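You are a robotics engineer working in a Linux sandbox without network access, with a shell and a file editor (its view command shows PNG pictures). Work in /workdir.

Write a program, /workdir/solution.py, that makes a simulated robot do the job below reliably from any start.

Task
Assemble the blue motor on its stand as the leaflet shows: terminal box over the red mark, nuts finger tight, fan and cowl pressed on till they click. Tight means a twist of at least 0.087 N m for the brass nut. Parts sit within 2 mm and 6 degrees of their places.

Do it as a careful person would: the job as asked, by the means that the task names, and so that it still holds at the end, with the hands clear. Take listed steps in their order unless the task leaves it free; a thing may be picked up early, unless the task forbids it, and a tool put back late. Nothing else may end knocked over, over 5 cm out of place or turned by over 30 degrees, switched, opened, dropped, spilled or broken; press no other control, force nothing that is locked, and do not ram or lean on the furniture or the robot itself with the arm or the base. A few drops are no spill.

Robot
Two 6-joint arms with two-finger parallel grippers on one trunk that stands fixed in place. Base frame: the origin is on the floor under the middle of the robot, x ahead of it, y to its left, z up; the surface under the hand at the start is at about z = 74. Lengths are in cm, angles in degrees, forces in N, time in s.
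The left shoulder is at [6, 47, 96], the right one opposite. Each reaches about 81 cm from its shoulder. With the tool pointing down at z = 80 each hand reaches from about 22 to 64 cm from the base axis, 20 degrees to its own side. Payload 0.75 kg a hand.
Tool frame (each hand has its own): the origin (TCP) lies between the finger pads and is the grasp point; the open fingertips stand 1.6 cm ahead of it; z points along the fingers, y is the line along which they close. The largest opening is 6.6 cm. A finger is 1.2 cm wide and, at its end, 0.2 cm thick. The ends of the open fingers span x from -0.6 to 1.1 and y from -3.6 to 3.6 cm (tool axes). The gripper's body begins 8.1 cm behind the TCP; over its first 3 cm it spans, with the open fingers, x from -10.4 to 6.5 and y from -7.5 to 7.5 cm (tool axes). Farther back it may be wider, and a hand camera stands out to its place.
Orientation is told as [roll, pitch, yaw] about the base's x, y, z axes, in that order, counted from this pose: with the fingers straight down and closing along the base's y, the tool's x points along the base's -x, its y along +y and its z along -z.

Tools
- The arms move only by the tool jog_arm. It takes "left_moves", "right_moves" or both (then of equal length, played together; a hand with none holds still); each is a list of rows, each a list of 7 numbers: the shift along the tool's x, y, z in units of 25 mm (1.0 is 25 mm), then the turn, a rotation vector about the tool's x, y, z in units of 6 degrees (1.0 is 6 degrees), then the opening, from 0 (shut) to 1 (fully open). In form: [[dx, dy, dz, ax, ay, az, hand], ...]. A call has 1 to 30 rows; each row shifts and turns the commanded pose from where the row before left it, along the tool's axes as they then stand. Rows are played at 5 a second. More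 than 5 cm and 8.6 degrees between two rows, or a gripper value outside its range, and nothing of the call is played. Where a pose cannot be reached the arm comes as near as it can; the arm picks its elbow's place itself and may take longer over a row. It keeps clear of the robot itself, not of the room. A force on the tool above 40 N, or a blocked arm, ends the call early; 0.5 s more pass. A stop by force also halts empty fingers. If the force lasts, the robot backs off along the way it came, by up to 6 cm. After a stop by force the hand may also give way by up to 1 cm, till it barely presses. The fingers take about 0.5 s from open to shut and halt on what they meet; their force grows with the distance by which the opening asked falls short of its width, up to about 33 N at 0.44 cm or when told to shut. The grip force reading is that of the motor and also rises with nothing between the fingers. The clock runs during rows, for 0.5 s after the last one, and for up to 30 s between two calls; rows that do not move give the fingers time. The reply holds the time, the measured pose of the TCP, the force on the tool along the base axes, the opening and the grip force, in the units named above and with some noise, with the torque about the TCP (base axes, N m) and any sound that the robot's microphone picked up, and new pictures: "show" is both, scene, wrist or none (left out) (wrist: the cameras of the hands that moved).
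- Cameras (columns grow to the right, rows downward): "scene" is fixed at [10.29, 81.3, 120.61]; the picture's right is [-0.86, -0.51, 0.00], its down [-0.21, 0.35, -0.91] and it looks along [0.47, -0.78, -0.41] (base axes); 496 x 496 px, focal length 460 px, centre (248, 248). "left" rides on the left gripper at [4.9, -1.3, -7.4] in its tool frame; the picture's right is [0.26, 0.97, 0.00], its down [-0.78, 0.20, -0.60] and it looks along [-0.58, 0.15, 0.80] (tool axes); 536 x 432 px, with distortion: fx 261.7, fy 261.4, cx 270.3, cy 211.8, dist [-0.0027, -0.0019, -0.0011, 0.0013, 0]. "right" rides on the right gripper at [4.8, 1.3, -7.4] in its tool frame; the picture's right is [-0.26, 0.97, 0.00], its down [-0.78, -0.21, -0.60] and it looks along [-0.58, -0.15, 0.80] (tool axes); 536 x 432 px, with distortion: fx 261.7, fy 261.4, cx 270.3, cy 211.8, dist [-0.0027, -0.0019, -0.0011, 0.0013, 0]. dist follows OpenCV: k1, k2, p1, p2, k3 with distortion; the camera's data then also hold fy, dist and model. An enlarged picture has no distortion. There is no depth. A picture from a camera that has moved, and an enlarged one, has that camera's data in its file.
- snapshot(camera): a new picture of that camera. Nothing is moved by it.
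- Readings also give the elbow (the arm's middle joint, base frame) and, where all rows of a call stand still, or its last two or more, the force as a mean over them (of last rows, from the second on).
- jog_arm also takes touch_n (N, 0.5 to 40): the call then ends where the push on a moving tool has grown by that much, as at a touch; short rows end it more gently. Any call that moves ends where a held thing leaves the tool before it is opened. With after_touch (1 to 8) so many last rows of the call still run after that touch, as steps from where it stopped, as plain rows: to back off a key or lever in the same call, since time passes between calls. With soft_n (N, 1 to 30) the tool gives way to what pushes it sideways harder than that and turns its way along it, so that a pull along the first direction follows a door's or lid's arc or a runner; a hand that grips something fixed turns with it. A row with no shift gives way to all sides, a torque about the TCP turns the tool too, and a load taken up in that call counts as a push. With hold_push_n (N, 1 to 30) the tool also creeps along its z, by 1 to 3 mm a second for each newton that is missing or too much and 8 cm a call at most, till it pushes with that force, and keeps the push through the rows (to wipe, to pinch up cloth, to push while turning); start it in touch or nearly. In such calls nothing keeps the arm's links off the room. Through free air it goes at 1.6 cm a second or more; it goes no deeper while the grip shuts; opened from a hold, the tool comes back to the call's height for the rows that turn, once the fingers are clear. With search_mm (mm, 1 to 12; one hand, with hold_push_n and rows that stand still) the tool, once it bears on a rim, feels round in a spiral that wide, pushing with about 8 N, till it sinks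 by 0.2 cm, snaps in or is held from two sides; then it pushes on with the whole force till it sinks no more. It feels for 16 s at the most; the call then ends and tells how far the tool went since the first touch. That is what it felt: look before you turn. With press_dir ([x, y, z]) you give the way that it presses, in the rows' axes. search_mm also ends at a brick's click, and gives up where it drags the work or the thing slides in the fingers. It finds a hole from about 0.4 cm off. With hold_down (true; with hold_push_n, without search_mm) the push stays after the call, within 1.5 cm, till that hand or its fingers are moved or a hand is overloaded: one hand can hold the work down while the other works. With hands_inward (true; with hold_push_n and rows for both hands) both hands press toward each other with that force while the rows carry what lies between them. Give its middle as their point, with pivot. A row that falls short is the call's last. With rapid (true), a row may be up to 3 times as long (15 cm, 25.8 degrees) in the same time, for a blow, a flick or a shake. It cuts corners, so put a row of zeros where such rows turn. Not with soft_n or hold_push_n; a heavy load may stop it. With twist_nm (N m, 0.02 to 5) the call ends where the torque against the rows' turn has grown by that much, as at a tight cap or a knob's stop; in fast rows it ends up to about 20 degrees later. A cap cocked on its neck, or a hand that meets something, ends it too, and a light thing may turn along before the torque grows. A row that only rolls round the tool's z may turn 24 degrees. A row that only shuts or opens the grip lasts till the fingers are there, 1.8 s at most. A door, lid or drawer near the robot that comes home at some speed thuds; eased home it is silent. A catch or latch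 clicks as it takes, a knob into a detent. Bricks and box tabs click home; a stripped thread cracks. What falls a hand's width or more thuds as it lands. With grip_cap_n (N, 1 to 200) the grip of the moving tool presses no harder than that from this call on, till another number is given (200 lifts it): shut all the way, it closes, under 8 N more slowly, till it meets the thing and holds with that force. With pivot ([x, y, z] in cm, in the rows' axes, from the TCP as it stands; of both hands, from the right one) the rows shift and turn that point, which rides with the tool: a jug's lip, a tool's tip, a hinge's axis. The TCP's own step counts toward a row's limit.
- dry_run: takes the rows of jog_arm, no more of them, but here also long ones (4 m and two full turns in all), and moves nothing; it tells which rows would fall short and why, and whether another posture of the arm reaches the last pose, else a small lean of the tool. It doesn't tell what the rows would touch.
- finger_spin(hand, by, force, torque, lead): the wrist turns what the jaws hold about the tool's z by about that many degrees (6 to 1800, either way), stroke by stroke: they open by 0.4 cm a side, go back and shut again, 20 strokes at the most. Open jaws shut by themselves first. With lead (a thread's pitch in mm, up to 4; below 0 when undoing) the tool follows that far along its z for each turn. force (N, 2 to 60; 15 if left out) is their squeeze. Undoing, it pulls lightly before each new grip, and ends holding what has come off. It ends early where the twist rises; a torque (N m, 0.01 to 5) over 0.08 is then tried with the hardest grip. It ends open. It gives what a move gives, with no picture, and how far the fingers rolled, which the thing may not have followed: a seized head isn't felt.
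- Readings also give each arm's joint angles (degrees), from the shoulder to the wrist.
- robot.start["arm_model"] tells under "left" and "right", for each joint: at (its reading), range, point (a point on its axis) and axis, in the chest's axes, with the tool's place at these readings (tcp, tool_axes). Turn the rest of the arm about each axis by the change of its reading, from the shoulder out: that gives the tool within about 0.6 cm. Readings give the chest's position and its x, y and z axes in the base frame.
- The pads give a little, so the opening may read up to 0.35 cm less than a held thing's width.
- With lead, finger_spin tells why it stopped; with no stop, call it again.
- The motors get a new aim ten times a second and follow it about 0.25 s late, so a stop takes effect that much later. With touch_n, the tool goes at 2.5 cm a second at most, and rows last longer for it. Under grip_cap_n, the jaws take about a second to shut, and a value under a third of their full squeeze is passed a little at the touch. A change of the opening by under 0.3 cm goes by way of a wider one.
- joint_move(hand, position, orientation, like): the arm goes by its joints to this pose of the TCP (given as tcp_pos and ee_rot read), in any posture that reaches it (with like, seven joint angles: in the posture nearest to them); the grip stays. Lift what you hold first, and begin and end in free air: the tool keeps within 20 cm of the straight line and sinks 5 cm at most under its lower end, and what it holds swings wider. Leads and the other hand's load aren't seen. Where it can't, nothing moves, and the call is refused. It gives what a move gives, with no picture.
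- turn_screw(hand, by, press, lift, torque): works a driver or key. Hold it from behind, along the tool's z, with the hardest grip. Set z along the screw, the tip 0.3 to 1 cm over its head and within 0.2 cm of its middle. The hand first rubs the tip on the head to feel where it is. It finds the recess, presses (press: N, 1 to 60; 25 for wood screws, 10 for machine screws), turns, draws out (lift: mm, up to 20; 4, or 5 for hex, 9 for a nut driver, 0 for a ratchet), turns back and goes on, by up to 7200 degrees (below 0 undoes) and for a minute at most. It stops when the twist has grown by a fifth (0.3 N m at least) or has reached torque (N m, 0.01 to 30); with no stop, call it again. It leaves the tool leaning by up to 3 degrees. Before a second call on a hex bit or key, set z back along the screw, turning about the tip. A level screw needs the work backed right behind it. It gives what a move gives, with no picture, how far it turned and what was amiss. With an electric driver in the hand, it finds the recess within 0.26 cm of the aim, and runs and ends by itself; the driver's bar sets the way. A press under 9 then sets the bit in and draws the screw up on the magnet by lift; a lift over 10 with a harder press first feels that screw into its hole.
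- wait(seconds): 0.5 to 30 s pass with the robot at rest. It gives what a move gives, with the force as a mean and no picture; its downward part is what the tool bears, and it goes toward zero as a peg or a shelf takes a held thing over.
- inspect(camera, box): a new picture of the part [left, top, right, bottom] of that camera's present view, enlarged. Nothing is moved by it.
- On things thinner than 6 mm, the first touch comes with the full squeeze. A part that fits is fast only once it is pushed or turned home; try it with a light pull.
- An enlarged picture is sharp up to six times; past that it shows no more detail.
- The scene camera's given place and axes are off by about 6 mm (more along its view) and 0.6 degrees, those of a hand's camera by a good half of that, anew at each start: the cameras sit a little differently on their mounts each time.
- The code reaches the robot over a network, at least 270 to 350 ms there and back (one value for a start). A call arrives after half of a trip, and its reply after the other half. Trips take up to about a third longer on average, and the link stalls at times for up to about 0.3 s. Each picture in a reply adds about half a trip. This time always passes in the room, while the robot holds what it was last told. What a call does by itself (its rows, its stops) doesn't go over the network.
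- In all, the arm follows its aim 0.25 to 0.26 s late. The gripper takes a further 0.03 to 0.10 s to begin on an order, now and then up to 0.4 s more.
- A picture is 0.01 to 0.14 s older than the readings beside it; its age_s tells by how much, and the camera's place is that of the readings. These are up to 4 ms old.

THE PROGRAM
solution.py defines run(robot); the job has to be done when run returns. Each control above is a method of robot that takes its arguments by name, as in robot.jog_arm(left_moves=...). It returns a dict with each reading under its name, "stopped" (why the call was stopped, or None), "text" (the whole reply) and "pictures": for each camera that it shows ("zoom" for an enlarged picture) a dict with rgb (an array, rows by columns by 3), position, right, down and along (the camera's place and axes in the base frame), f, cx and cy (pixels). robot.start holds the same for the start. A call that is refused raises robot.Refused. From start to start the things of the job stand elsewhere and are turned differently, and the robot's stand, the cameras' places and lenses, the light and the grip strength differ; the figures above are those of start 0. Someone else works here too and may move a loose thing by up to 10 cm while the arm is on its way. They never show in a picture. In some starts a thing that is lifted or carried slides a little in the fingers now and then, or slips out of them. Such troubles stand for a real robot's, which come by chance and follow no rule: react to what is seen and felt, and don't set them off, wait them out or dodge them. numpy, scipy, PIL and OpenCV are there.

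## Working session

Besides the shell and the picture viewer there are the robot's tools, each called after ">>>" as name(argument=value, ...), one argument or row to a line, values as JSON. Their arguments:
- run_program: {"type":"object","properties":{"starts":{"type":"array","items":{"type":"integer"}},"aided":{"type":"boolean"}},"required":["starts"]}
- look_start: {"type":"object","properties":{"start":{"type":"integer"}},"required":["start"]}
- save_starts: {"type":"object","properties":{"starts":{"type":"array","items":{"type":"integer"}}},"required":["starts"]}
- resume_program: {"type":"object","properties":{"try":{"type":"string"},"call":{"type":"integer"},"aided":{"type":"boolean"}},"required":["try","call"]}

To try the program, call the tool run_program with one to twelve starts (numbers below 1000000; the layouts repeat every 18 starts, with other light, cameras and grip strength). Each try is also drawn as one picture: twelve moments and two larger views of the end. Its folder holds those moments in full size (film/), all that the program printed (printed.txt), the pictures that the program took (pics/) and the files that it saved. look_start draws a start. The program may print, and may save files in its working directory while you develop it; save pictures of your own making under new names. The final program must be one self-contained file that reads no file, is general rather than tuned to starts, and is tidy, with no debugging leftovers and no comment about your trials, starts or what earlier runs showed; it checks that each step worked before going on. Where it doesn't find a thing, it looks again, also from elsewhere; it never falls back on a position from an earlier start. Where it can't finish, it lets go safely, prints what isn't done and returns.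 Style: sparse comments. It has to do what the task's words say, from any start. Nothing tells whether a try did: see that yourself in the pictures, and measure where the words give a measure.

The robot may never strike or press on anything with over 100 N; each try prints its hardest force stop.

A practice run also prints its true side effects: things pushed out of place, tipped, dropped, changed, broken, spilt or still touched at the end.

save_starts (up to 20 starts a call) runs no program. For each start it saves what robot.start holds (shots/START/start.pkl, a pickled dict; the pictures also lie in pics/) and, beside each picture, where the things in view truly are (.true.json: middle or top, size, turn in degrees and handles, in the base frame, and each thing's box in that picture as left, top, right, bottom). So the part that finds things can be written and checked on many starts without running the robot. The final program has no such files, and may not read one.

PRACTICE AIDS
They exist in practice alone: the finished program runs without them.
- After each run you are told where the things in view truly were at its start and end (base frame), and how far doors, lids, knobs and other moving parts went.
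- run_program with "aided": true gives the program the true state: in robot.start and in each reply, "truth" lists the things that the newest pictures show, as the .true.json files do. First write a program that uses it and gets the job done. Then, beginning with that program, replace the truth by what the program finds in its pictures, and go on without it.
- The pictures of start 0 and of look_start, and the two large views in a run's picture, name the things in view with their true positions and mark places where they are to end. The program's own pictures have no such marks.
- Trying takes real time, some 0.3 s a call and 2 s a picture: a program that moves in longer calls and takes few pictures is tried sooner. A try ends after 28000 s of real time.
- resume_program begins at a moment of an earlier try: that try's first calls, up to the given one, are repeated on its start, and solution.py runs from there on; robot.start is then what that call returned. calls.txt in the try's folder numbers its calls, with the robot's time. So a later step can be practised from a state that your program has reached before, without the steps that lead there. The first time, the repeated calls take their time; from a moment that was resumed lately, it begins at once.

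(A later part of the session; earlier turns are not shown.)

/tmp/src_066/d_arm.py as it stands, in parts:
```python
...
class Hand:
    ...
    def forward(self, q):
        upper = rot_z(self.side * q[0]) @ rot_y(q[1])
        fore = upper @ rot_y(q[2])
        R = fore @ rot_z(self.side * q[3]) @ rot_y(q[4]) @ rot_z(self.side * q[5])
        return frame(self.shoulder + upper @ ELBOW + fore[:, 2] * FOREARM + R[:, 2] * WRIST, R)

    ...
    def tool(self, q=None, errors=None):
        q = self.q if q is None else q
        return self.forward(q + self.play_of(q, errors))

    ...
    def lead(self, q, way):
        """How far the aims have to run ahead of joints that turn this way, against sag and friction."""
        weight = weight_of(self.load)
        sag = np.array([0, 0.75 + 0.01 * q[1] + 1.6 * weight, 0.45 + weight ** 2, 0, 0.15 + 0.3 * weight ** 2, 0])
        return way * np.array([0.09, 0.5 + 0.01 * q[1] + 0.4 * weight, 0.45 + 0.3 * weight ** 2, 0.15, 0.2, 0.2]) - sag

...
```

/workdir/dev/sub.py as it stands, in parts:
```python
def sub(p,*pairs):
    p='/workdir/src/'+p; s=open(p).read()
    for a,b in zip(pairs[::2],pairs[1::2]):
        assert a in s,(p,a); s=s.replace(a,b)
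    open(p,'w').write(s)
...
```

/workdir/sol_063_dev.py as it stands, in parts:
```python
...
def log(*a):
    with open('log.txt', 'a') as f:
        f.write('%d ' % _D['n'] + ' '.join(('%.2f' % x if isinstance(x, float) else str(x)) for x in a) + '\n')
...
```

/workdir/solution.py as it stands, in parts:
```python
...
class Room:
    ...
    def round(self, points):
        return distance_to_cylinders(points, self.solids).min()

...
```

View /workdir/runs/066_start298/film.png

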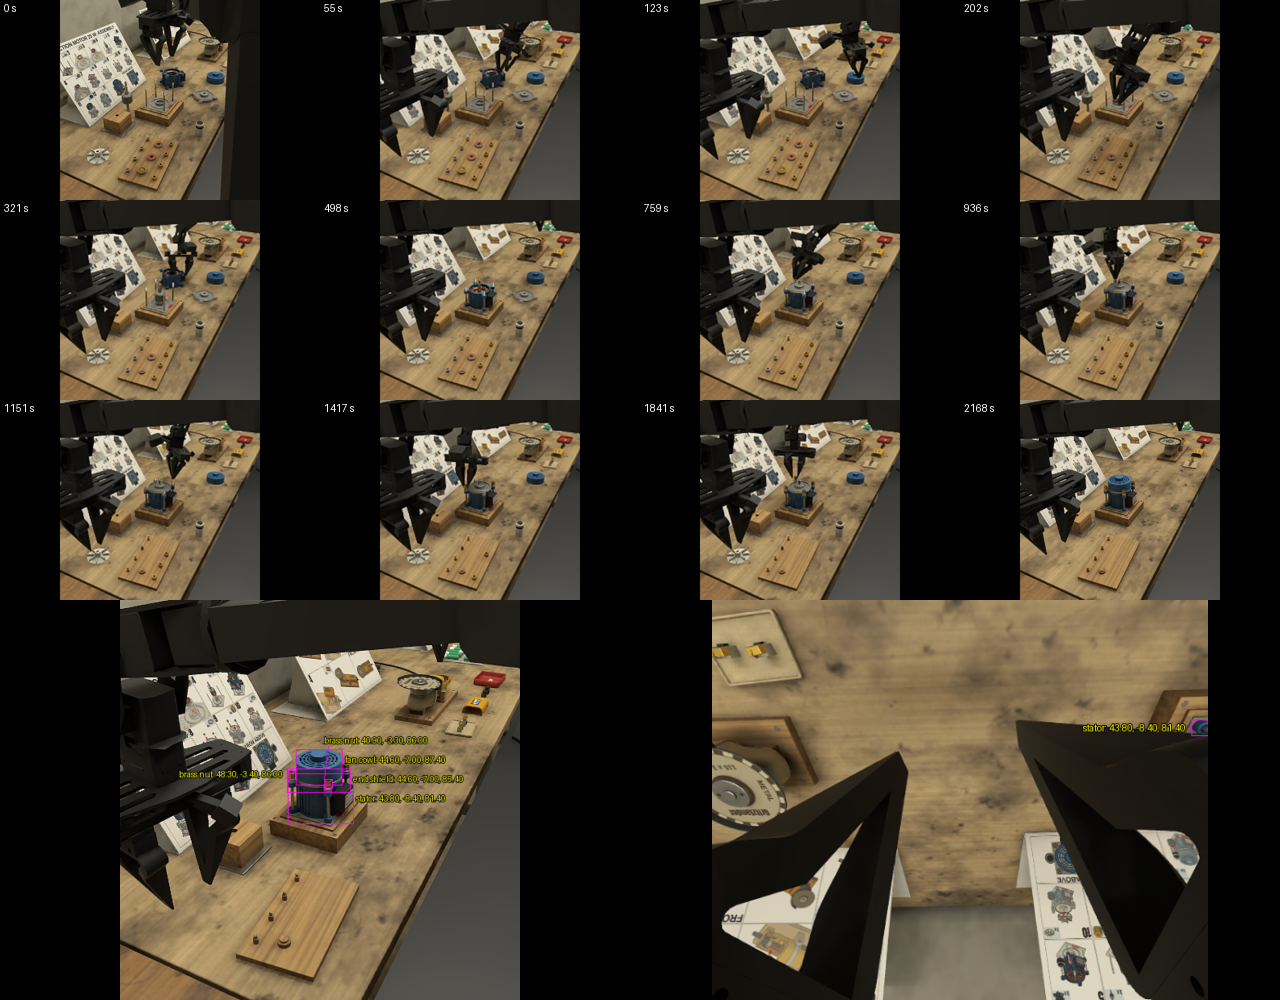

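```bash
cd /workdir; grep -n "except" -A6 src/*.py | cut -c1-170; cat dev/tr.sh; grep -n "thud\|sound\|heard" src/*.py | cut -c1-170
```

```text
src/d_arm.py:167:        except self.robot.Refused:
src/d_arm.py-168-            pass
src/d_arm.py-169-
src/d_arm.py-170-    def lead(self, q, way):
src/d_arm.py-171-        """How far the aims have to run ahead of joints that turn this way, against sag and friction."""
src/d_arm.py-172-        weight = weight_of(self.load)
src/d_arm.py-173-        sag = np.array([0, 0.75 + 0.01 * q[1] + 1.6 * weight, 0.45 + weight ** 2, 0, 0.15 + 0.3 * weight ** 2, 0])
--
src/h_plan.py:255:        except Trouble:
src/h_plan.py-256-            return False
src/h_plan.py-257-        poses = np.array(hand.spared([pose @ grasp] + up + onward, load))
src/h_plan.py-258-        solids = self.solids([self.stand] + [t for t in self.things if t is not thing and t.kind.span > 2])
src/h_plan.py-259-        clear = [distance_to_cylinders(carry(T @ load.local, thing.kind.cloud), solids).min() for T in poses[:len(up)]]
src/h_plan.py-260-        lifts = hand.inverse(poses)[:, 1]
src/h_plan.py-261-        return (min(clear) > min(1.5, clear[0] - 0.1) and norm(poses[-1] - onward[-1]) < 0.01
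--
src/z_main.py:186:            except Trouble as trouble:
src/z_main.py-187-                log('TROUBLE', trouble)
src/z_main.py-188-                failures += trouble.gravity
src/z_main.py-189-                if failures > 9:
src/z_main.py-190-                    raise
src/z_main.py-191-
src/z_main.py-192-    def leave(self):
--
src/z_main.py:211:    except (Trouble, robot.Refused, ValueError) as trouble:
src/z_main.py-212-        print(f'Stopped: {trouble}. Not done:', ', '.join(seat.kind.name for seat in STEPS[fitter.done:]))
src/z_main.py-213-    fitter.leave()
#!/bin/bash
# tr.sh RUN : troubles per start
for d in /workdir/runs/$(printf %03d $1)_*; do echo "== ${d##*_}: $(grep -h "TROUBLE\|heard\|left the\|Error" $d/log.txt | sed 's/TROUBLE //; s/  ! jog_arm //; s/the //g' | cut -c1-60 | awk '{n=$1; $1=""; if($0==p){c++}else{if(c>1)printf "(x%d)",c; printf " | %s%s",n,$0; c=1}; p=$0} END{if(c>1)printf "(x%d)",c}' | cut -c1-${W:-600})"; done
src/d_arm.py:145:            snaps, pops = (len(re.findall('heard:.*' + sound, reply['text'])) for sound in ('snap', 'pop'))
```

```bash
cd /workdir; sed -n 85,260p src/z_main.py
```

```text
        view = self.look(hand.name, self.middle(thing), thing.kind.span + 2)
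        if thing.kind is WASHER:
            return self.round_rod(view, thing)
        twin = Thing(thing.kind, 'stand', thing.local, spread(0.05, 0.03, 0.7, 1))
        accept = self.fit(view, [twin] + [t for t in self.motor() if t is not thing])
        log('SITS', thing.kind.name, 0, twin.match, twin.tint, twin.seen)
        if twin.match > (0.66 if thing.kind.span < 2 else 0.42) and twin.tint > 0.4:
            accept()
            return sum(h.clicks for h in self.hands.values()) >= {FAN: 1, COWL: 2}.get(thing.kind, -9)
        keep(self, view, [twin], 'NOT SEATED')
        return False

    def press_home(self, hand, seat):
        """Presses and rubs a part that has not gone home with the fingertips."""
        top, clicks = self.seat_pose(seat, 0, seat.kind.height)[:3, 3], hand.clicks
        snaps = seat.kind in (FAN, COWL)
        hand.set_gap(max(0.85, GRIPS[seat.kind][0].width - 0.8))
        hand.home_in(END, frame(top + UP * 1.3, hand.tool()[:3, :3]) @ frame(-END), 0.12)
        for radius in (0.3, 0.45, 0):
            hand.sink(END, top - UP * 0.4 * snaps, 15 if snaps else 3.5, True)
            if hand.clicks > clicks or carry(hand.tool(), END)[2] < top[2] + 0.1 or not radius:
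                break
            hand.stir(radius)
        hand.rise(2.5)

    def check(self, thing, seat):
        """Makes sure of a part that has been put on. One that has fallen off is taken up again."""
        hand = min(self.hands.values(), key=lambda h: norm(h.tool()[:3, 3] - self.middle(thing)))
        above = hand.tool()
        for presses in range(1 if seat.kind in (ROTOR, STATOR, WASHER) else 3):
            if presses:
                self.travel(hand, above)
                self.press_home(hand, seat)
            if self.sits(hand, thing):
                return
            self.face(hand, self.middle(thing), 20, 10, 30)
            if self.sits(hand, thing):
                return
        self.lose(thing)
        if self.recover(seat.kind):
            raise Trouble(f'the {seat.kind.name} has fallen off')
        self.things.append(thing)
        raise Trouble(f'the {seat.kind.name} is not seen in its place', 5)

    def carry_on(self, thing, seat):
        """Takes a thing one leg further on its way; returns the hand if that now holds it for its seat."""
        if thing.kind is STATOR:
            legs, in_way = self.sliding_plan(thing, seat)
            plan, path = legs[0]
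            log('legs', [(p.hand.name, P[-1][:2, 3], round(heading(P[-1][:, 0]))) for p, P in legs], [t.kind.name for t in in_way])
            if in_way:
                thing, plan = in_way[0], self.aside(in_way[0], [T for _, poses in legs for T in poses])
            elif len(legs) > 1:
                return self.drag(plan.hand, thing, plan.grip, plan.grasp, path)
        else:
            plan = self.plan(thing, seat)
        log('plan', thing.kind.name, plan.cost, plan.hand.name, angle_between(plan.grasp[:3, 2], -UP), plan.seat.point)
        self.take_up(plan.hand, thing, plan.grip, plan.grasp)
        return plan.hand if plan.seat is seat else self.set_down(plan.hand, plan.seat)

    def holder(self, seat, keep_hold):
        """The hand that still holds the part for a seat. Any other load is set down, or noted as lost."""
        for hand in filter(lambda hand: hand.load, self.hands.values()):
            thing, slipped = hand.load, hand.gap < hand.grip.width - 0.45
            wanted, room = thing.kind is seat.kind, Room(self, self.seat_pose(seat)[:3, 3], thing, 0.2)
            handy = not slipped and self.best_turn(hand, seat, inv(thing.local), hand.gap, room)[0] < math.inf
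            if wanted and slipped and norm(self.off_seat(seat, thing)[:2]) < 1.5:
                self.release(hand, 'stand', frame(seat.point, rot_z(seat.turns[0])))  # it may be on its guides
            elif hand.gap < SHUT:
                hand.load = None
                self.lose(thing)
                self.recover(thing.kind, 3)
            elif wanted and handy and keep_hold:
                return hand
            else:
                if thing.kind.span < 2:  # it swings back level as it lands; caught edgeways, it is let go aslant
                    thing.local = frame(R=rot([25 * slipped, 0, 0])) @ hand.taken
                self.set_down(hand, self.nearest_stop(hand))
        return None

    def occupant(self, seat):
        return next((t for t in self.motor() if t.kind is seat.kind and norm(t.local[:3, 3] - seat.point) < 1), None)

    def mount(self, seat, keep_hold):
        for _ in range(9):
            hand, thing = self.holder(seat, keep_hold), self.occupant(seat)
            if thing:
                return self.tighten(thing, seat) if seat.kind is NUT else self.check(thing, seat)
            hand = hand or self.carry_on(self.loose(seat.kind), seat)
            if hand:
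                self.put_on(hand, seat)
            checkpoint(self, 'leg')
        raise Trouble(f'the {seat.kind.name} does not get to the stand')

    def finish(self):
        failures = 0
        while self.done < len(STEPS):
            checkpoint(self, f'step {self.done} {STEPS[self.done].kind.name}')
            try:
                self.mount(STEPS[self.done], keep_hold=failures % 2)
                self.done, self.tried, failures = self.done + 1, [], 0
            except Trouble as trouble:
                log('TROUBLE', trouble)
                failures += trouble.gravity
                if failures > 9:
                    raise

    def leave(self):
        with suppress(Trouble):
            self.holder(STEPS[0], keep_hold=False)
        for hand in self.hands.values():
            with suppress(Trouble):
                if hand.load:
                    hand.sink(END, np.r_[hand.tool()[:2, 3], BENCH], 4)
                hand.load = None
                hand.set_gap(hand.gap + 1.5)
                self.park(hand)


def run(robot):
    fitter = Fitter(robot)
    try:
        fitter.find_stand()
        fitter.survey()
        fitter.finish()
        print('The motor is assembled.')
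    except (Trouble, robot.Refused, ValueError) as trouble:
        print(f'Stopped: {trouble}. Not done:', ', '.join(seat.kind.name for seat in STEPS[fitter.done:]))
    fitter.leave()
```

```bash
cd /workdir; sed -n 122,168p src/d_arm.py; grep -n "raise Trouble" src/*.py | cut -c1-160; W=400 dev/tr.sh 63; grep -h "heard" runs/06[23]_*/log.txt | sed 's/^[0-9]* *//' | cut -c1-120 | sort | uniq -c | sort -rn | head
```

```text
        """The camera in the tool's frame."""
        return nudged(self.mount, (self.errors if errors is None else errors)[6:12])

    def joints_for(self, T):
        q = self.inverse(T)
        return q - self.play_of(q)

    def send(self, aims, **options):
        """Plays the aims as rows and tells why the arm stopped early, if it did."""
        rows, ends, at, most_turn = [], [], self.aim, 25.4 if options.get('rapid') else 8.4
        for aim in aims:
            move, start = gap_to(at, aim), at
            n = max(1, math.ceil(norm(move[:3]) / 4.5), math.ceil(norm(move[3:]) / most_turn))
            for i in range(1, n + 1):
                end = nudged(start, move * i / n)
                step = inv(at) @ end
                rows.append([*map(float, step[:3, 3] / 2.5), *map(float, rotvec(step) / 6), float(self.opening)])
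                ends.append(end)
                at = end
        for first in range(0, len(rows), 30):
            batch = rows[first:first + 30]
            reply = self.robot.jog_arm(**{self.name + '_moves': batch}, **options)
            self.take(reply)
            snaps, pops = (len(re.findall('heard:.*' + sound, reply['text'])) for sound in ('snap', 'pop'))
            self.clicks += snaps - pops
            self.drift += 1
            self.aim = ends[first + len(batch) - 1]
            why = reply['stopped'] or next((key for key in reply if 'out of reach' in key), None)
            if why:
                self.aim, self.drift = self.forward(self.q + self.lead(self.q, 0)), math.inf
            if self.load and (self.gap < SHUT or 'left the tool' in str(why)):
                self.take(self.robot.wait(seconds=1))
                raise Trouble(f'the {self.load.kind.name} has slipped')
            if why:
                return why
        return None

    def resync(self):
        """Makes the commanded pose and the posture known ones again; only for free air."""
        angles = Rotation.from_matrix(self.aim[:3, :3] @ POINT_DOWN).as_euler('xyz', degrees=True)
        posture = np.insert(self.inverse(self.aim), 2, 0)
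        try:
            self.take(self.robot.joint_move(hand=self.name, position=self.aim[:3, 3].tolist(),
                                            orientation=angles.tolist(), like=posture.tolist()))
            self.drift = 0
        except self.robot.Refused:
            pass
src/d_arm.py:91:        raise Trouble(f'the {self.name} arm does not reach there')
src/d_arm.py:154:                raise Trouble(f'the {self.load.kind.name} has slipped')
src/f_move.py:66:        raise Trouble(f'the {hand.name} arm does not get there')
src/f_move.py:91:        raise Trouble(f'the {hand.name} arm cannot look there')
src/g_survey.py:69:        raise Trouble('the stand was not found')
src/g_survey.py:180:            raise Trouble(f'the {thing.kind.name} is no longer where it was')
src/g_survey.py:182:            raise Trouble(f'the {thing.kind.name} has been moved')
src/g_survey.py:228:                raise Trouble(f'the {kind.name} was not found', 5)
src/h_plan.py:226:            raise Trouble(f'the {kind.name} cannot be reached', 3)
src/h_plan.py:236:        raise Trouble(f'there is no room for the {thing.kind.name}')
src/h_plan.py:245:        raise Trouble(f'there is no room for the {hand.load.kind.name}')
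src/h_plan.py:336:            raise Trouble('the stator cannot be brought within reach', 3)
src/i_pick.py:32:            raise Trouble(f'the fingers do not get round the {thing.kind.name}')
src/i_pick.py:43:            raise Trouble(f'the fingers missed the {thing.kind.name}')
src/i_pick.py:98:            raise Trouble('the stator has swung in the fingers')
src/i_pick.py:134:                    raise Trouble(f'the {thing.kind.name} is not seen in the fingers')
src/i_pick.py:140:        raise Trouble(f'the {thing.kind.name} sits badly in the fingers')
src/i_pick.py:220:        raise Trouble('a nut cannot be reached for turning', 5)
src/i_pick.py:275:            raise Trouble('a nut is not seen on its rod')
src/i_pick.py:303:            raise Trouble('a nut is not tight', 2)
src/z_main.py:62:        raise Trouble(f'the {seat.kind.name} does not go on')
src/z_main.py:80:            raise Trouble('a washer has slid off the tip and leans on its rod')
src/z_main.py:125:            raise Trouble(f'the {seat.kind.name} has fallen off')
src/z_main.py:127:        raise Trouble(f'the {seat.kind.name} is not seen in its place', 5)
src/z_main.py:177:        raise Trouble(f'the {seat.kind.name} does not get to the stand')
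== start237:  | 925 heard: snap(x2)
== start239:  | 1022 heard: snap(x2)
== start241:  | 172 end shield is no longer where it was | 1016 heard: snap(x2)
== start243:  | 976 heard: snap(x2)
== start247:  | 1026 heard: snap(x2)
== start250:  | 1024 heard: snap(x2)
== start253:  | 951 heard: snap(x2)
== start255:  | 1061 heard: snap(x2)
== start262:  | 968 heard: snap(x2)
== start266:  | 973 heard: snap(x2)
== start270:  | 148 rotor has been moved | 160 fingers do not get round rotor | 179 left arm does not get there(x2) | 380 end shield is no longer where it was | 1409 heard: snap / stops so far: 5, hardest at 40 N(x2)
== start288:  | 153 rotor is no longer where it was | 279 stator is no longer where it was | 327 stator has swung in fingers | 588 a washer has slid off tip and leans on its rod | 1579 heard: snap(x2)
     44 ! jog_arm heard: snap
      2 ! jog_arm heard: snap / stops so far: 5, the hardest at 40 N
```

```bash
cd /workdir; grep -h "stopped in row" runs/06[23]_*/log.txt | sed 's/^[0-9]* *//; s/[0-9.]\+/N/g' | cut -c1-170 | sort | uniq -c | sort -rn | head -8; grep -n "passed its limit\|'limit'\|'force'" src/*.py | cut -c1-160; grep -n "def tool" -A4 src/d_arm.py; grep -l "passed its limit" runs/0[56]*_*/log.txt | wc -l;  for f in $(grep -l "passed its limit" runs/05[3-9]_*/log.txt runs/06[23]_*/log.txt); do echo $f $(grep -B12 -m1 "passed its limit" $f | grep "plan\|step\|SITS\|legs" | tail -1 | cut -c1-70); done
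```

```text
     69 ! jog_arm stopped in row N (left hand): the torque grew by the amount asked; the commanded pose is now the measured one
     31 ! jog_arm stopped in row N (right hand): the torque grew by the amount asked; the commanded pose is now the measured one
      6 ! jog_arm stops so far: N, the hardest at N N / stopped in row N (left hand): the force on the tool passed its limit at N N (the readings are from after the stop); the co
      5 ! jog_arm stops so far: N, the hardest at N N / stopped in row N (left hand): the torque grew by the amount asked; the commanded pose is now the measured one
      1 ! jog_arm stopped in row N (right hand): the held thing left the tool; the commanded pose is now the measured one
src/d_arm.py:108:        self.force = np.array(reply.get(key + 'mean force', reply[key + 'force']))
117:    def tool(self, q=None, errors=None):
118-        q = self.q if q is None else q
119-        return self.forward(q + self.play_of(q, errors))
120-
121-    def eye(self, errors=None):
8
runs/053_start90/log.txt 136 plan rotor 31.76 left 60.00 [ 0. 0. -3.4]
runs/053_start91/log.txt
runs/053_start98/log.txt
runs/055_start180/log.txt
runs/062_start252/log.txt 1218 === CK step 13 nut real 2954 cpu 182 clock 2282.90
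runs/063_start270/log.txt
```

```bash
cd /workdir; python - <<'E'
exec(open('/workdir/dev/sub.py').read())
sub('z_main.py',"""                log('TROUBLE', trouble)
""","""                log('TROUBLE', trouble)
                print(f'Setback at part {self.done + 1}: {trouble}.')
""")
sub('d_arm.py',"""                self.aim, self.drift = self.forward(self.q + self.lead(self.q, 0)), math.inf
            if self.load and""","""                self.aim, self.drift = self.forward(self.q + self.lead(self.q, 0)), math.inf
            if 'passed its limit' in str(why):
                held = f'the {self.load.kind.name}' if self.load else 'nothing'
                print(f'The {self.name} hand, holding {held}, was stopped by force at {self.tool()[:3, 3].round(1)}.')
            if self.load and""")
E
python build.py final; python dev/lint.py; diff solution.py final_066.py; python -c "import solution"; cp solution.py final_067.py
```

```text
2230 lines
attrs never read set()
0 long; >125: []
709,711d708
<             if 'passed its limit' in str(why):
<                 held = f'the {self.load.kind.name}' if self.load else 'nothing'
<                 print(f'The {self.name} hand, holding {held}, was stopped by force at {self.tool()[:3, 3].round(1)}.')
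2204d2200
<                 print(f'Setback at part {self.done + 1}: {trouble}.')
```

>>> run_program(
  starts=[301,302,303,304,305,306,307,309,313,316,317,318],
)

```text
start 301: the program ran to its end; ended at 1928 s after 1070 calls; force stops 0; side effects: none; picture: runs/067_start301/film.png
truly, at the start (base frame, cm): rotor middle [69.0, 36.4, 80.7], turned 142.0 degrees; spacer ring middle [40.1, 37.7, 75.9], turned -92.0 degrees; ball bearing middle [39.5, 31.7, 75.4], turned -92.0 degrees; ball bearing middle [39.3, 25.7, 75.4], turned -92.0 degrees; stator middle [56.8, -6.3, 77.3], turned -106.0 degrees; end shield middle [41.0, -4.6, 75.1], turned -132.0 degrees; run capacitor middle [42.1, 16.7, 76.6], turned -143.0 degrees; tie rod washer middle [43.9, 38.7, 76.0], turned -92.0 degrees; tie rod washer middle [43.8, 33.9, 76.0], turned -92.0 degrees; tie rod washer middle [43.6, 29.1, 76.0], turned -92.0 degrees; tie rod washer middle [43.4, 24.4, 76.0], turned -92.0 degrees; cooling fan middle [65.3, 45.9, 75.0], turned -67.0 degrees; fan cowl middle [44.0, -22.9, 76.1], turned -26.0 degrees; brass nut middle [35.6, 37.5, 75.5], turned 104.0 degrees; brass nut middle [35.8, 34.2, 75.5], turned -75.0 degrees; brass nut middle [35.6, 29.4, 75.5], turned -58.0 degrees
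truly, at the end (base frame, cm): rotor middle [54.6, 13.1, 81.5], turned 126.0 degrees; ball bearing middle [54.6, 13.1, 78.9], turned -62.0 degrees; ball bearing middle [54.6, 13.1, 84.9], turned -92.0 degrees; stator middle [53.8, 11.6, 81.4], turned -89.0 degrees; end shield middle [54.6, 13.1, 85.4], turned -90.0 degrees; run capacitor middle [54.6, 7.2, 82.2], turned -143.0 degrees; tie rod washer middle [58.3, 9.3, 85.4], turned -170.0 degrees; tie rod washer middle [50.9, 9.4, 85.4], turned -105.0 degrees; tie rod washer middle [58.3, 16.7, 85.4], turned -116.0 degrees; tie rod washer middle [50.9, 16.8, 85.4], turned -104.0 degrees; cooling fan middle [54.6, 13.1, 87.6], turned -97.0 degrees; fan cowl middle [54.6, 13.1, 87.4], turned 38.0 degrees; brass nut middle [58.3, 9.3, 86.0], turned -146.0 degrees; brass nut middle [50.9, 16.7, 86.0], turned -61.0 degrees; brass nut middle [58.3, 16.7, 86.0], turned -22.0 degrees; brass nut middle [50.9, 9.3, 86.0], turned -72.0 degrees
The motor is assembled.

start 302: the program ran to its end; ended at 1835 s after 1003 calls; force stops 0; side effects: none; picture: runs/067_start302/film.png
truly, at the start (base frame, cm): rotor middle [45.0, 6.0, 80.7], turned 24.0 degrees; spacer ring middle [33.1, 22.4, 75.9], turned -86.0 degrees; ball bearing middle [33.1, 16.4, 75.4], turned -86.0 degrees; ball bearing middle [33.8, 7.6, 75.4], turned 83.0 degrees; stator middle [54.6, -24.5, 77.3], turned 173.0 degrees; end shield middle [33.9, -22.0, 75.1], turned -71.0 degrees; run capacitor middle [57.1, -8.7, 76.6], turned 97.0 degrees; tie rod washer middle [36.8, 23.9, 76.0], turned -86.0 degrees; tie rod washer middle [37.1, 19.1, 76.0], turned -86.0 degrees; tie rod washer middle [37.4, 14.3, 76.0], turned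 -86.0 degrees; tie rod washer middle [37.8, 9.5, 76.0], turned -86.0 degrees; cooling fan middle [55.3, 22.8, 75.0], turned -123.0 degrees; fan cowl middle [44.1, -40.6, 76.1], turned -140.0 degrees; brass nut middle [28.8, 23.3, 75.5], turned -86.0 degrees; brass nut middle [28.4, 19.7, 75.5], turned -106.0 degrees; brass nut middle [28.8, 12.3, 75.5], turned 113.0 degrees
truly, at the end (base frame, cm): rotor middle [44.7, -7.0, 81.5], turned 11.0 degrees; spacer ring middle [44.7, -7.0, 78.3], turned -159.0 degrees; ball bearing middle [44.7, -7.0, 84.9], turned -93.0 degrees; ball bearing middle [44.7, -7.0, 78.9], turned 59.0 degrees; stator middle [43.8, -8.5, 81.4], turned -91.0 degrees; end shield middle [44.7, -7.0, 85.4], turned -91.0 degrees; run capacitor middle [44.6, -12.9, 82.2], turned 70.0 degrees; tie rod washer middle [40.9, -10.7, 85.4], turned -3.0 degrees; tie rod washer middle [48.3, -10.7, 85.4], turned -155.0 degrees; tie rod washer middle [48.4, -3.4, 85.4], turned -123.0 degrees; tie rod washer middle [41.0, -3.3, 85.4], turned -116.0 degrees; cooling fan middle [44.7, -7.0, 87.6], turned -165.0 degrees; fan cowl middle [44.7, -7.0, 87.4], turned -108.0 degrees; brass nut middle [48.3, -10.8, 86.0], turned -98.0 degrees; brass nut middle [48.3, -3.4, 86.0], turned 20.0 degrees; brass nut middle [40.9, -3.3, 86.0], turned 83.0 degrees
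Setback at part 14: the nut is no longer where it was.
The motor is assembled.

start 303: the program ran to its end; ended at 2016 s after 1136 calls; force stops 0; side effects: none; picture: runs/067_start303/film.png
truly, at the start (base frame, cm): rotor middle [50.1, 19.3, 80.7], turned -18.0 degrees; spacer ring middle [35.2, 35.3, 75.9], turned -85.0 degrees; ball bearing middle [35.3, 29.3, 75.4], turned -85.0 degrees; ball bearing middle [35.8, 23.3, 75.4], turned -85.0 degrees; stator middle [58.0, -21.5, 77.3], turned -79.0 degrees; end shield middle [41.9, -6.6, 75.1], turned 62.0 degrees; run capacitor middle [35.1, 15.4, 76.6], turned -52.0 degrees; tie rod washer middle [38.9, 36.8, 76.0], turned -85.0 degrees; tie rod washer middle [39.3, 32.0, 76.0], turned -85.0 degrees; tie rod washer middle [39.7, 27.3, 76.0], turned -85.0 degrees; tie rod washer middle [40.0, 22.5, 76.0], turned -85.0 degrees; cooling fan middle [58.8, 36.0, 75.0], turned -92.0 degrees; fan cowl middle [42.1, -25.8, 76.1], turned -97.0 degrees; brass nut middle [30.9, 36.2, 75.5], turned -85.0 degrees; brass nut middle [30.4, 32.2, 75.5], turned 47.0 degrees; brass nut middle [31.7, 26.6, 75.5], turned -51.0 degrees
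truly, at the end (base frame, cm): rotor middle [49.6, 8.1, 81.5], turned -26.0 degrees; ball bearing middle [49.6, 8.1, 84.9], turned -94.0 degrees; ball bearing middle [49.6, 8.1, 78.9], turned -91.0 degrees; stator middle [48.8, 6.6, 81.4], turned -90.0 degrees; end shield middle [49.6, 8.1, 85.4], turned 90.0 degrees; run capacitor middle [49.6, 2.3, 82.2], turned -44.0 degrees; tie rod washer middle [45.9, 4.4, 85.4], turned -111.0 degrees; tie rod washer middle [53.3, 4.4, 85.4], turned -32.0 degrees; tie rod washer middle [53.3, 11.7, 85.4], turned -107.0 degrees; tie rod washer middle [45.9, 11.8, 85.4], turned -115.0 degrees; cooling fan middle [49.6, 8.1, 87.6], turned -121.0 degrees; fan cowl middle [49.6, 8.1, 87.4], turned -52.0 degrees; brass nut middle [45.9, 11.7, 86.0], turned -136.0 degrees; brass nut middle [53.3, 4.3, 86.0], turned -97.0 degrees; brass nut middle [45.9, 4.3, 86.0], turned 21.0 degrees; new brush unit middle [36.5, -48.8, 75.6], turned -82.0 degrees
The motor is assembled.

start 304: the program ran to its end; ended at 2098 s after 1157 calls; force stops 0; side effects: none; picture: runs/067_start304/film.png
truly, at the start (base frame, cm): rotor middle [59.6, 27.1, 81.4], turned -93.0 degrees; spacer ring middle [38.3, 35.2, 75.9], turned -69.0 degrees; ball bearing middle [40.1, 29.5, 75.4], turned -69.0 degrees; ball bearing middle [42.3, 23.9, 75.4], turned -69.0 degrees; stator middle [55.7, -12.1, 77.3], turned -168.0 degrees; end shield middle [38.7, -5.4, 75.1], turned -122.0 degrees; run capacitor middle [35.4, 10.1, 76.6], turned 170.0 degrees; tie rod washer middle [41.4, 37.7, 76.0], turned -69.0 degrees; tie rod washer middle [43.2, 33.2, 76.0], turned -69.0 degrees; tie rod washer middle [44.9, 28.7, 76.0], turned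 -69.0 degrees; tie rod washer middle [46.7, 24.3, 76.0], turned -69.0 degrees; cooling fan middle [57.8, 40.5, 75.0], turned -96.0 degrees; fan cowl middle [37.4, -18.7, 76.1], turned 88.0 degrees; brass nut middle [34.0, 34.8, 75.5], turned -69.0 degrees; brass nut middle [35.7, 30.3, 75.5], turned -52.0 degrees; brass nut middle [37.5, 25.8, 75.5], turned -35.0 degrees
truly, at the end (base frame, cm): rotor middle [49.6, 8.1, 81.5], turned -124.0 degrees; stator middle [48.8, 6.6, 81.4], turned -91.0 degrees; end shield middle [49.6, 8.1, 85.4], turned -91.0 degrees; run capacitor middle [49.6, 2.2, 82.2], turned 169.0 degrees; tie rod washer middle [45.8, 4.4, 85.4], turned -106.0 degrees; tie rod washer middle [53.3, 4.3, 85.4], turned -87.0 degrees; fan cowl middle [49.6, 8.1, 87.4], turned 113.0 degrees; brass nut middle [53.3, 4.3, 86.0], turned 23.0 degrees; brass nut middle [45.9, 11.7, 86.0], turned -71.0 degrees; brass nut middle [53.3, 11.7, 86.0], turned -35.0 degrees; brass nut middle [45.9, 4.3, 86.0], turned -4.0 degrees; new brush unit middle [36.5, -48.8, 75.6], turned -82.0 degrees; new brush unit middle [36.5, -53.2, 75.6], turned -90.0 degrees; spares tray middle [36.6, -51.0, 74.4], turned -86.0 degrees; peg board middle [40.3, 29.5, 75.2], turned -69.0 degrees; rotor block middle [59.6, 27.1, 76.6], turned -93.0 degrees
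Setback at part 4: the stator is no longer where it was.
The motor is assembled.

start 305: the program ran to its end; ended at 1867 s after 1025 calls; force stops 0; side effects: none; picture: runs/067_start305/film.png
truly, at the start (base frame, cm): rotor middle [54.4, 22.0, 80.7], turned -133.0 degrees; spacer ring middle [42.5, 42.8, 75.9], turned -105.0 degrees; ball bearing middle [40.6, 37.1, 75.4], turned -105.0 degrees; ball bearing middle [39.0, 31.3, 75.4], turned -105.0 degrees; stator middle [55.9, -5.0, 77.3], turned -124.0 degrees; end shield middle [34.7, 9.7, 75.1], turned -24.0 degrees; run capacitor middle [28.2, 28.2, 76.6], turned 114.0 degrees; tie rod washer middle [46.5, 43.0, 76.0], turned -105.0 degrees; tie rod washer middle [45.3, 38.3, 76.0], turned -105.0 degrees; tie rod washer middle [44.0, 33.7, 76.0], turned -105.0 degrees; tie rod washer middle [42.8, 29.1, 76.0], turned -105.0 degrees; cooling fan middle [63.4, 41.8, 75.0], turned -74.0 degrees; fan cowl middle [39.8, -16.2, 76.1], turned 148.0 degrees; brass nut middle [39.2, 46.2, 75.5], turned -131.0 degrees; brass nut middle [37.4, 43.3, 75.5], turned -84.0 degrees; brass nut middle [36.3, 35.8, 75.5], turned -71.0 degrees
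truly, at the end (base frame, cm): stator middle [48.8, 11.6, 81.4], turned -90.0 degrees; end shield middle [49.6, 13.1, 85.4], turned 0.0 degrees; run capacitor middle [49.7, 7.3, 82.2], turned 144.0 degrees; tie rod washer middle [53.2, 16.7, 85.4], turned -158.0 degrees; tie rod washer middle [53.2, 9.4, 85.4], turned -139.0 degrees; tie rod washer middle [45.9, 16.8, 85.4], turned -146.0 degrees; tie rod washer middle [45.9, 9.3, 85.4], turned -101.0 degrees; fan cowl middle [49.6, 13.1, 87.4], turned -180.0 degrees; brass nut middle [45.9, 9.3, 86.0], turned 171.0 degrees; brass nut middle [53.3, 16.7, 86.0], turned -115.0 degrees; brass nut middle [45.9, 16.7, 86.0], turned -73.0 degrees; brass nut middle [53.3, 9.3, 86.0], turned -42.0 degrees; new brush unit middle [36.5, -43.8, 75.6], turned -82.0 degrees; new brush unit middle [36.5, -48.2, 75.6], turned -90.0 degrees; spares tray middle [36.6, -46.0, 74.4], turned -86.0 degrees; peg board middle [40.6, 37.1, 75.2], turned -105.0 degrees
The motor is assembled.

start 306: the program ran to its end; ended at 2701 s after 1479 calls; force stops 0; side effects: none; picture: runs/067_start306/film.png
truly, at the start (base frame, cm): rotor middle [72.8, 35.4, 76.0], turned 0.0 degrees; spacer ring middle [52.2, 39.9, 75.9], turned -94.0 degrees; ball bearing middle [51.4, 33.9, 75.4], turned -94.0 degrees; ball bearing middle [50.9, 28.0, 75.4], turned -94.0 degrees; stator middle [64.6, -4.9, 77.3], turned 96.0 degrees; end shield middle [61.3, -21.4, 75.1], turned -104.0 degrees; run capacitor middle [48.5, 17.4, 76.6], turned 70.0 degrees; tie rod washer middle [56.1, 40.8, 76.0], turned -94.0 degrees; tie rod washer middle [55.7, 36.0, 76.0], turned -94.0 degrees; tie rod washer middle [55.4, 31.2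, 76.0], turned -94.0 degrees; cooling fan middle [74.3, 40.5, 75.0], turned -65.0 degrees; fan cowl middle [48.4, -18.2, 76.1], turned -112.0 degrees; brass nut middle [48.2, 39.7, 75.5], turned -107.0 degrees; brass nut middle [46.3, 25.4, 75.5], turned 108.0 degrees; brass nut middle [47.1, 33.3, 75.5], turned 111.0 degrees; brass nut middle [46.9, 30.0, 75.5], turned -94.0 degrees
truly, at the end (base frame, cm): rotor middle [59.6, 8.1, 81.5], turned 7.0 degrees; stator middle [58.8, 6.6, 81.4], turned -90.0 degrees; end shield middle [59.6, 8.1, 85.4], turned -91.0 degrees; run capacitor middle [59.6, 2.3, 82.2], turned -36.0 degrees; tie rod washer middle [55.9, 4.4, 85.4], turned -161.0 degrees; tie rod washer middle [63.3, 4.3, 85.4], turned 60.0 degrees; fan cowl middle [59.6, 8.1, 87.4], turned -78.0 degrees; brass nut middle [55.9, 4.3, 86.0], turned -44.0 degrees; brass nut middle [63.3, 4.3, 86.0], turned 3.0 degrees; new brush unit middle [46.5, -48.8, 75.6], turned -82.0 degrees; new brush unit middle [46.5, -53.2, 75.6], turned -90.0 degrees; spares tray middle [46.6, -51.0, 74.4], turned -86.0 degrees
Setback at part 3: the fingers do not get round the rotor.
Setback at part 4: the stator is no longer where it was.
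Setback at part 9: the washer sits badly in the fingers.
The motor is assembled.

start 307: the program ran to its end; ended at 1827 s after 992 calls; force stops 0; side effects: none; picture: runs/067_start307/film.png
truly, at the start (base frame, cm): rotor middle [56.7, 37.6, 76.0], turned -174.0 degrees; spacer ring middle [32.7, 34.1, 75.9], turned -88.0 degrees; ball bearing middle [32.6, 28.1, 75.4], turned -88.0 degrees; ball bearing middle [32.8, 22.1, 75.4], turned -88.0 degrees; stator middle [56.3, -22.5, 77.3], turned -91.0 degrees; end shield middle [40.0, -12.8, 75.1], turned 5.0 degrees; run capacitor middle [32.2, 2.2, 76.6], turned 110.0 degrees; tie rod washer middle [36.5, 35.5, 76.0], turned -88.0 degrees; tie rod washer middle [36.7, 30.7, 76.0], turned -88.0 degrees; tie rod washer middle [36.9, 25.9, 76.0], turned -88.0 degrees; tie rod washer middle [37.1, 21.1, 76.0], turned -88.0 degrees; cooling fan middle [45.1, 35.8, 75.0], turned -70.0 degrees; fan cowl middle [35.9, -28.1, 76.1], turned -7.0 degrees; brass nut middle [28.5, 34.3, 75.5], turned 42.0 degrees; brass nut middle [28.7, 30.4, 75.5], turned -71.0 degrees; brass nut middle [28.9, 25.6, 75.5], turned -54.0 degrees
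truly, at the end (base frame, cm): rotor middle [44.5, 3.1, 81.5], turned 150.0 degrees; spacer ring middle [44.5, 3.1, 78.3], turned -95.0 degrees; ball bearing middle [44.6, 3.1, 78.9], turned -95.0 degrees; ball bearing middle [44.5, 3.1, 84.9], turned -91.0 degrees; stator middle [46.0, 2.2, 81.4], turned 0.0 degrees; end shield middle [44.5, 3.0, 85.4], turned 0.0 degrees; run capacitor middle [32.2, 2.2, 76.6], turned 110.0 degrees; tie rod washer middle [48.2, -0.6, 85.4], turned 180.0 degrees; tie rod washer middle [48.3, 6.8, 85.4], turned -109.0 degrees; tie rod washer middle [40.8, 6.7, 85.4], turned -115.0 degrees; tie rod washer middle [40.9, -0.7, 85.4], turned -100.0 degrees; cooling fan middle [44.5, 3.1, 87.6], turned -104.0 degrees; fan cowl middle [44.5, 3.0, 87.4], turned 51.0 degrees; brass nut middle [40.9, 6.7, 86.0], turned 52.0 degrees; brass nut middle [48.3, 6.7, 86.0], turned -56.0 degrees; brass nut middle [40.9, -0.7, 86.0], turned -55.0 degrees
Setback at part 17: the capacitor cannot be reached.
Setback at part 17: the capacitor cannot be reached.
Setback at part 17: the capacitor cannot be reached.
Setback at part 17: the capacitor cannot be reached.
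Stopped: the capacitor cannot be reached. Not done: capacitor

start 309: the program ran to its end; ended at 1988 s after 1089 calls; force stops 0; side effects: none; picture: runs/067_start309/film.png
truly, at the start (base frame, cm): rotor middle [48.0, 6.9, 80.7], turned -170.0 degrees; spacer ring middle [36.7, 29.0, 75.9], turned -101.0 degrees; ball bearing middle [35.2, 23.2, 75.4], turned -101.0 degrees; ball bearing middle [34.0, 17.3, 75.4], turned -101.0 degrees; stator middle [51.8, -25.9, 77.3], turned -133.0 degrees; end shield middle [36.1, -19.9, 75.1], turned -99.0 degrees; run capacitor middle [31.4, -4.7, 76.6], turned 168.0 degrees; tie rod washer middle [40.7, 29.5, 76.0], turned -101.0 degrees; tie rod washer middle [39.7, 24.8, 76.0], turned -101.0 degrees; tie rod washer middle [38.8, 20.1, 76.0], turned -101.0 degrees; tie rod washer middle [37.9, 15.3, 76.0], turned -101.0 degrees; cooling fan middle [49.5, 26.7, 75.0], turned -112.0 degrees; fan cowl middle [36.1, -32.8, 76.1], turned -168.0 degrees; brass nut middle [32.8, 31.0, 75.5], turned -101.0 degrees; brass nut middle [31.9, 26.3, 75.5], turned -84.0 degrees; brass nut middle [33.7, 14.0, 75.5], turned -91.0 degrees
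truly, at the end (base frame, cm): rotor middle [44.5, -2.0, 81.5], turned -171.0 degrees; spacer ring middle [44.6, -2.0, 78.3], turned -151.0 degrees; ball bearing middle [44.5, -2.0, 78.9], turned -30.0 degrees; ball bearing middle [44.5, -2.0, 84.9], turned -88.0 degrees; stator middle [43.7, -3.4, 81.4], turned -90.0 degrees; end shield middle [44.6, -1.9, 85.4], turned -90.0 degrees; run capacitor middle [44.6, -7.8, 82.2], turned -147.0 degrees; tie rod washer middle [40.8, -5.7, 85.4], turned 168.0 degrees; tie rod washer middle [48.2, 1.6, 85.4], turned -114.0 degrees; tie rod washer middle [40.9, 1.7, 85.4], turned -107.0 degrees; tie rod washer middle [48.2, -5.7, 85.4], turned -158.0 degrees; cooling fan middle [44.5, -2.0, 87.6], turned -123.0 degrees; fan cowl middle [44.6, -1.9, 87.4], turned -158.0 degrees; brass nut middle [40.9, 1.7, 86.0], turned -133.0 degrees; brass nut middle [48.3, -5.7, 86.0], turned 6.0 degrees; brass nut middle [40.9, -5.7, 86.0], turned -97.0 degrees
Setback at part 4: the stator has swung in the fingers.
Setback at part 4: the stator has swung in the fingers.
Setback at part 4: the stator is no longer where it was.
The motor is assembled.

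start 313: the program ran to its end; ended at 2012 s after 1088 calls; force stops 0; side effects: none; picture: runs/067_start313/film.png
truly, at the start (base frame, cm): rotor middle [58.3, 12.1, 80.7], turned 136.0 degrees; spacer ring middle [37.8, 36.1, 75.9], turned -92.0 degrees; ball bearing middle [37.2, 30.2, 75.4], turned -92.0 degrees; ball bearing middle [36.9, 24.2, 75.4], turned -92.0 degrees; stator middle [48.4, -12.2, 77.3], turned -169.0 degrees; end shield middle [33.1, -8.7, 75.1], turned 6.0 degrees; run capacitor middle [31.0, 10.3, 76.6], turned 88.0 degrees; tie rod washer middle [41.7, 37.2, 76.0], turned -92.0 degrees; tie rod washer middle [41.5, 32.4, 76.0], turned -92.0 degrees; tie rod washer middle [41.3, 27.6, 76.0], turned -92.0 degrees; tie rod washer middle [41.1, 22.8, 76.0], turned -92.0 degrees; cooling fan middle [53.4, 37.5, 75.0], turned -94.0 degrees; fan cowl middle [40.6, -28.7, 76.1], turned 179.0 degrees; brass nut middle [33.7, 37.5, 75.5], turned -92.0 degrees; brass nut middle [34.1, 34.1, 75.5], turned -62.0 degrees; brass nut middle [33.3, 27.9, 75.5], turned -58.0 degrees
truly, at the end (base frame, cm): ball bearing middle [49.6, 8.0, 84.9], turned -118.0 degrees; ball bearing middle [49.6, 8.0, 78.9], turned -108.0 degrees; stator middle [48.8, 6.5, 81.4], turned -90.0 degrees; end shield middle [49.6, 8.1, 85.4], turned -1.0 degrees; run capacitor middle [49.6, 2.2, 82.2], turned 86.0 degrees; tie rod washer middle [45.8, 4.4, 85.4], turned -115.0 degrees; tie rod washer middle [53.3, 4.3, 85.4], turned -119.0 degrees; tie rod washer middle [53.3, 11.7, 85.4], turned -117.0 degrees; fan cowl middle [49.6, 8.1, 87.4], turned -143.0 degrees; brass nut middle [53.3, 4.3, 86.0], turned 25.0 degrees; brass nut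 middle [53.3, 11.7, 86.0], turned -33.0 degrees; brass nut middle [45.9, 4.3, 86.0], turned 26.0 degrees; new brush unit middle [36.5, -48.8, 75.6], turned -82.0 degrees; new brush unit middle [36.5, -53.2, 75.6], turned -90.0 degrees; spares tray middle [36.6, -51.0, 74.4], turned -86.0 degrees; peg board middle [37.3, 30.2, 75.2], turned -92.0 degrees
The motor is assembled.

start 316: the program ran to its end; ended at 2007 s after 1110 calls; force stops 0; side effects: none; picture: runs/067_start316/film.png
truly, at the start (base frame, cm): rotor middle [55.7, -1.6, 80.7], turned 167.0 degrees; spacer ring middle [34.5, 23.4, 75.9], turned -83.0 degrees; ball bearing middle [34.8, 17.4, 75.4], turned -83.0 degrees; ball bearing middle [35.5, 11.4, 75.4], turned -83.0 degrees; stator middle [51.2, -32.4, 77.3], turned -44.0 degrees; end shield middle [33.1, -25.7, 75.1], turned 139.0 degrees; run capacitor middle [26.2, -0.3, 76.6], turned -66.0 degrees; tie rod washer middle [38.2, 25.0, 76.0], turned -83.0 degrees; tie rod washer middle [38.7, 20.3, 76.0], turned -83.0 degrees; tie rod washer middle [39.3, 15.5, 76.0], turned -83.0 degrees; tie rod washer middle [39.9, 10.7, 76.0], turned -83.0 degrees; cooling fan middle [50.4, 23.0, 75.0], turned -59.0 degrees; fan cowl middle [33.5, -43.4, 76.1], turned -47.0 degrees; brass nut middle [30.2, 24.1, 75.5], turned -83.0 degrees; brass nut middle [30.8, 19.3, 75.5], turned -66.0 degrees; brass nut middle [31.3, 14.6, 75.5], turned -49.0 degrees
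truly, at the end (base frame, cm): rotor middle [44.6, -7.0, 81.5], turned -165.0 degrees; spacer ring middle [44.6, -7.0, 78.3], turned -145.0 degrees; ball bearing middle [44.6, -7.0, 84.9], turned 179.0 degrees; ball bearing middle [44.6, -7.0, 78.9], turned -104.0 degrees; stator middle [43.8, -8.4, 81.4], turned -90.0 degrees; end shield middle [44.6, -7.0, 85.4], turned 179.0 degrees; run capacitor middle [44.5, -12.7, 82.2], turned -41.0 degrees; tie rod washer middle [40.9, -10.6, 85.4], turned 15.0 degrees; tie rod washer middle [48.3, -10.7, 85.4], turned -91.0 degrees; tie rod washer middle [40.9, -3.3, 85.4], turned -101.0 degrees; tie rod washer middle [48.4, -3.3, 85.4], turned -113.0 degrees; cooling fan middle [44.6, -7.0, 87.6], turned -116.0 degrees; fan cowl middle [44.6, -7.0, 87.4], turned -14.0 degrees; brass nut middle [48.3, -10.7, 86.0], turned -102.0 degrees; brass nut middle [48.3, -3.3, 86.0], turned -98.0 degrees; brass nut middle [40.9, -3.3, 86.0], turned -58.0 degrees
Setback at part 4: the stator has been moved.
Setback at part 4: the stator is no longer where it was.
Setback at part 8: a washer has slid off the tip and leans on its rod.
The motor is assembled.

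start 317: the program ran to its end; ended at 362 s after 205 calls; force stops 0; side effects: none; picture: runs/067_start317/film.png
truly, at the start (base frame, cm): rotor middle [52.2, 33.8, 80.7], turned -65.0 degrees; spacer ring middle [40.5, 41.8, 75.9], turned -106.0 degrees; ball bearing middle [38.4, 36.2, 75.4], turned -106.0 degrees; ball bearing middle [36.8, 30.4, 75.4], turned -106.0 degrees; stator middle [56.9, 1.2, 77.3], turned 175.0 degrees; end shield middle [36.4, 0.0, 75.1], turned -41.0 degrees; run capacitor middle [45.3, -16.6, 76.6], turned -115.0 degrees; tie rod washer middle [44.5, 41.9, 76.0], turned -106.0 degrees; tie rod washer middle [43.2, 37.3, 76.0], turned -106.0 degrees; tie rod washer middle [41.8, 32.7, 76.0], turned -106.0 degrees; tie rod washer middle [40.4, 28.1, 76.0], turned -106.0 degrees; cooling fan middle [65.3, 43.3, 75.0], turned -92.0 degrees; fan cowl middle [54.6, -16.1, 76.1], turned -11.0 degrees; brass nut middle [36.8, 44.2, 75.5], turned -106.0 degrees; brass nut middle [35.5, 39.6, 75.5], turned -89.0 degrees; brass nut middle [34.1, 35.0, 75.5], turned -72.0 degrees
truly, at the end (base frame, cm): rotor middle [49.7, 13.0, 81.5], turned -82.0 degrees; stator middle [62.1, -0.3, 77.3], turned 168.0 degrees; end shield middle [32.5, -17.6, 75.1], turned -60.0 degrees; run capacitor middle [45.3, -16.6, 76.6], turned -115.0 degrees; fan cowl middle [54.6, -16.1, 76.1], turned -11.0 degrees; brass nut middle [36.8, 44.2, 75.5], turned -106.0 degrees; brass nut middle [35.5, 39.6, 75.5], turned -89.0 degrees; brass nut middle [34.1, 35.0, 75.5], turned -72.0 degrees; brass nut middle [32.8, 30.4, 75.5], turned -55.0 degrees; new brush unit middle [36.5, -43.8, 75.6], turned -82.0 degrees; new brush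 unit middle [36.5, -48.2, 75.6], turned -90.0 degrees; spares tray middle [36.6, -46.0, 74.4], turned -86.0 degrees; peg board middle [38.6, 36.1, 75.2], turned -106.0 degrees; rotor block middle [58.6, 28.0, 76.6], turned -90.0 degrees; motor flange middle [49.6, 13.0, 81.8], turned -90.0 degrees
Setback at part 4: the stator is no longer where it was.
Setback at part 4: the stator cannot be brought within reach.
Setback at part 4: the stator cannot be brought within reach.
Setback at part 4: the stator cannot be brought within reach.
Stopped: the stator cannot be brought within reach. Not done: stator, bearing, end shield, washer, washer, washer, washer, nut, nut, nut, nut, fan, cowl, capacitor

start 318: the program ran to its end; ended at 2055 s after 1132 calls; force stops 0; side effects: none; picture: runs/067_start318/film.png
truly, at the start (base frame, cm): rotor middle [58.3, 13.0, 80.7], turned 118.0 degrees; spacer ring middle [41.8, 36.5, 75.9], turned -101.0 degrees; ball bearing middle [40.3, 30.7, 75.4], turned -101.0 degrees; ball bearing middle [39.1, 22.5, 75.4], turned -15.0 degrees; stator middle [59.0, -23.9, 77.3], turned -73.0 degrees; end shield middle [42.0, -14.5, 75.1], turned 113.0 degrees; run capacitor middle [58.3, -5.8, 76.6], turned 67.0 degrees; tie rod washer middle [45.7, 37.0, 76.0], turned -101.0 degrees; tie rod washer middle [44.8, 32.3, 76.0], turned -101.0 degrees; tie rod washer middle [43.9, 27.6, 76.0], turned -101.0 degrees; tie rod washer middle [43.1, 22.9, 76.0], turned -101.0 degrees; cooling fan middle [64.8, 33.5, 75.0], turned -98.0 degrees; fan cowl middle [43.8, -30.8, 76.1], turned -51.0 degrees; brass nut middle [37.9, 38.5, 75.5], turned -101.0 degrees; brass nut middle [38.8, 27.6, 75.5], turned -83.0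 degrees; brass nut middle [36.3, 30.7, 75.5], turned -120.0 degrees
truly, at the end (base frame, cm): rotor middle [49.6, 8.1, 81.5], turned 103.0 degrees; stator middle [48.7, 6.6, 81.4], turned -90.0 degrees; end shield middle [49.6, 8.1, 85.4], turned 180.0 degrees; run capacitor middle [49.6, 2.2, 82.2], turned 81.0 degrees; tie rod washer middle [45.9, 4.3, 85.4], turned -128.0 degrees; tie rod washer middle [53.2, 4.3, 85.4], turned -114.0 degrees; fan cowl middle [49.6, 8.1, 87.4], turned 4.0 degrees; brass nut middle [53.3, 4.3, 86.0], turned -154.0 degrees; brass nut middle [45.9, 4.3, 86.0], turned -63.0 degrees; brass nut middle [45.9, 11.7, 86.0], turned -128.0 degrees; brass nut middle [53.3, 11.7, 86.0], turned 31.0 degrees; new brush unit middle [36.5, -48.8, 75.6], turned -82.0 degrees; new brush unit middle [36.5, -53.2, 75.6], turned -90.0 degrees; spares tray middle [36.6, -51.0, 74.4], turned -86.0 degrees; peg board middle [40.4, 30.7, 75.2], turned -101.0 degrees; rotor block middle [58.6, 23.0, 76.6], turned -90.0 degrees
Setback at part 1: the spacer ring has slipped.
Setback at part 4: the stator has slipped.
Setback at part 4: the stator has slipped.
The motor is assembled.
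```

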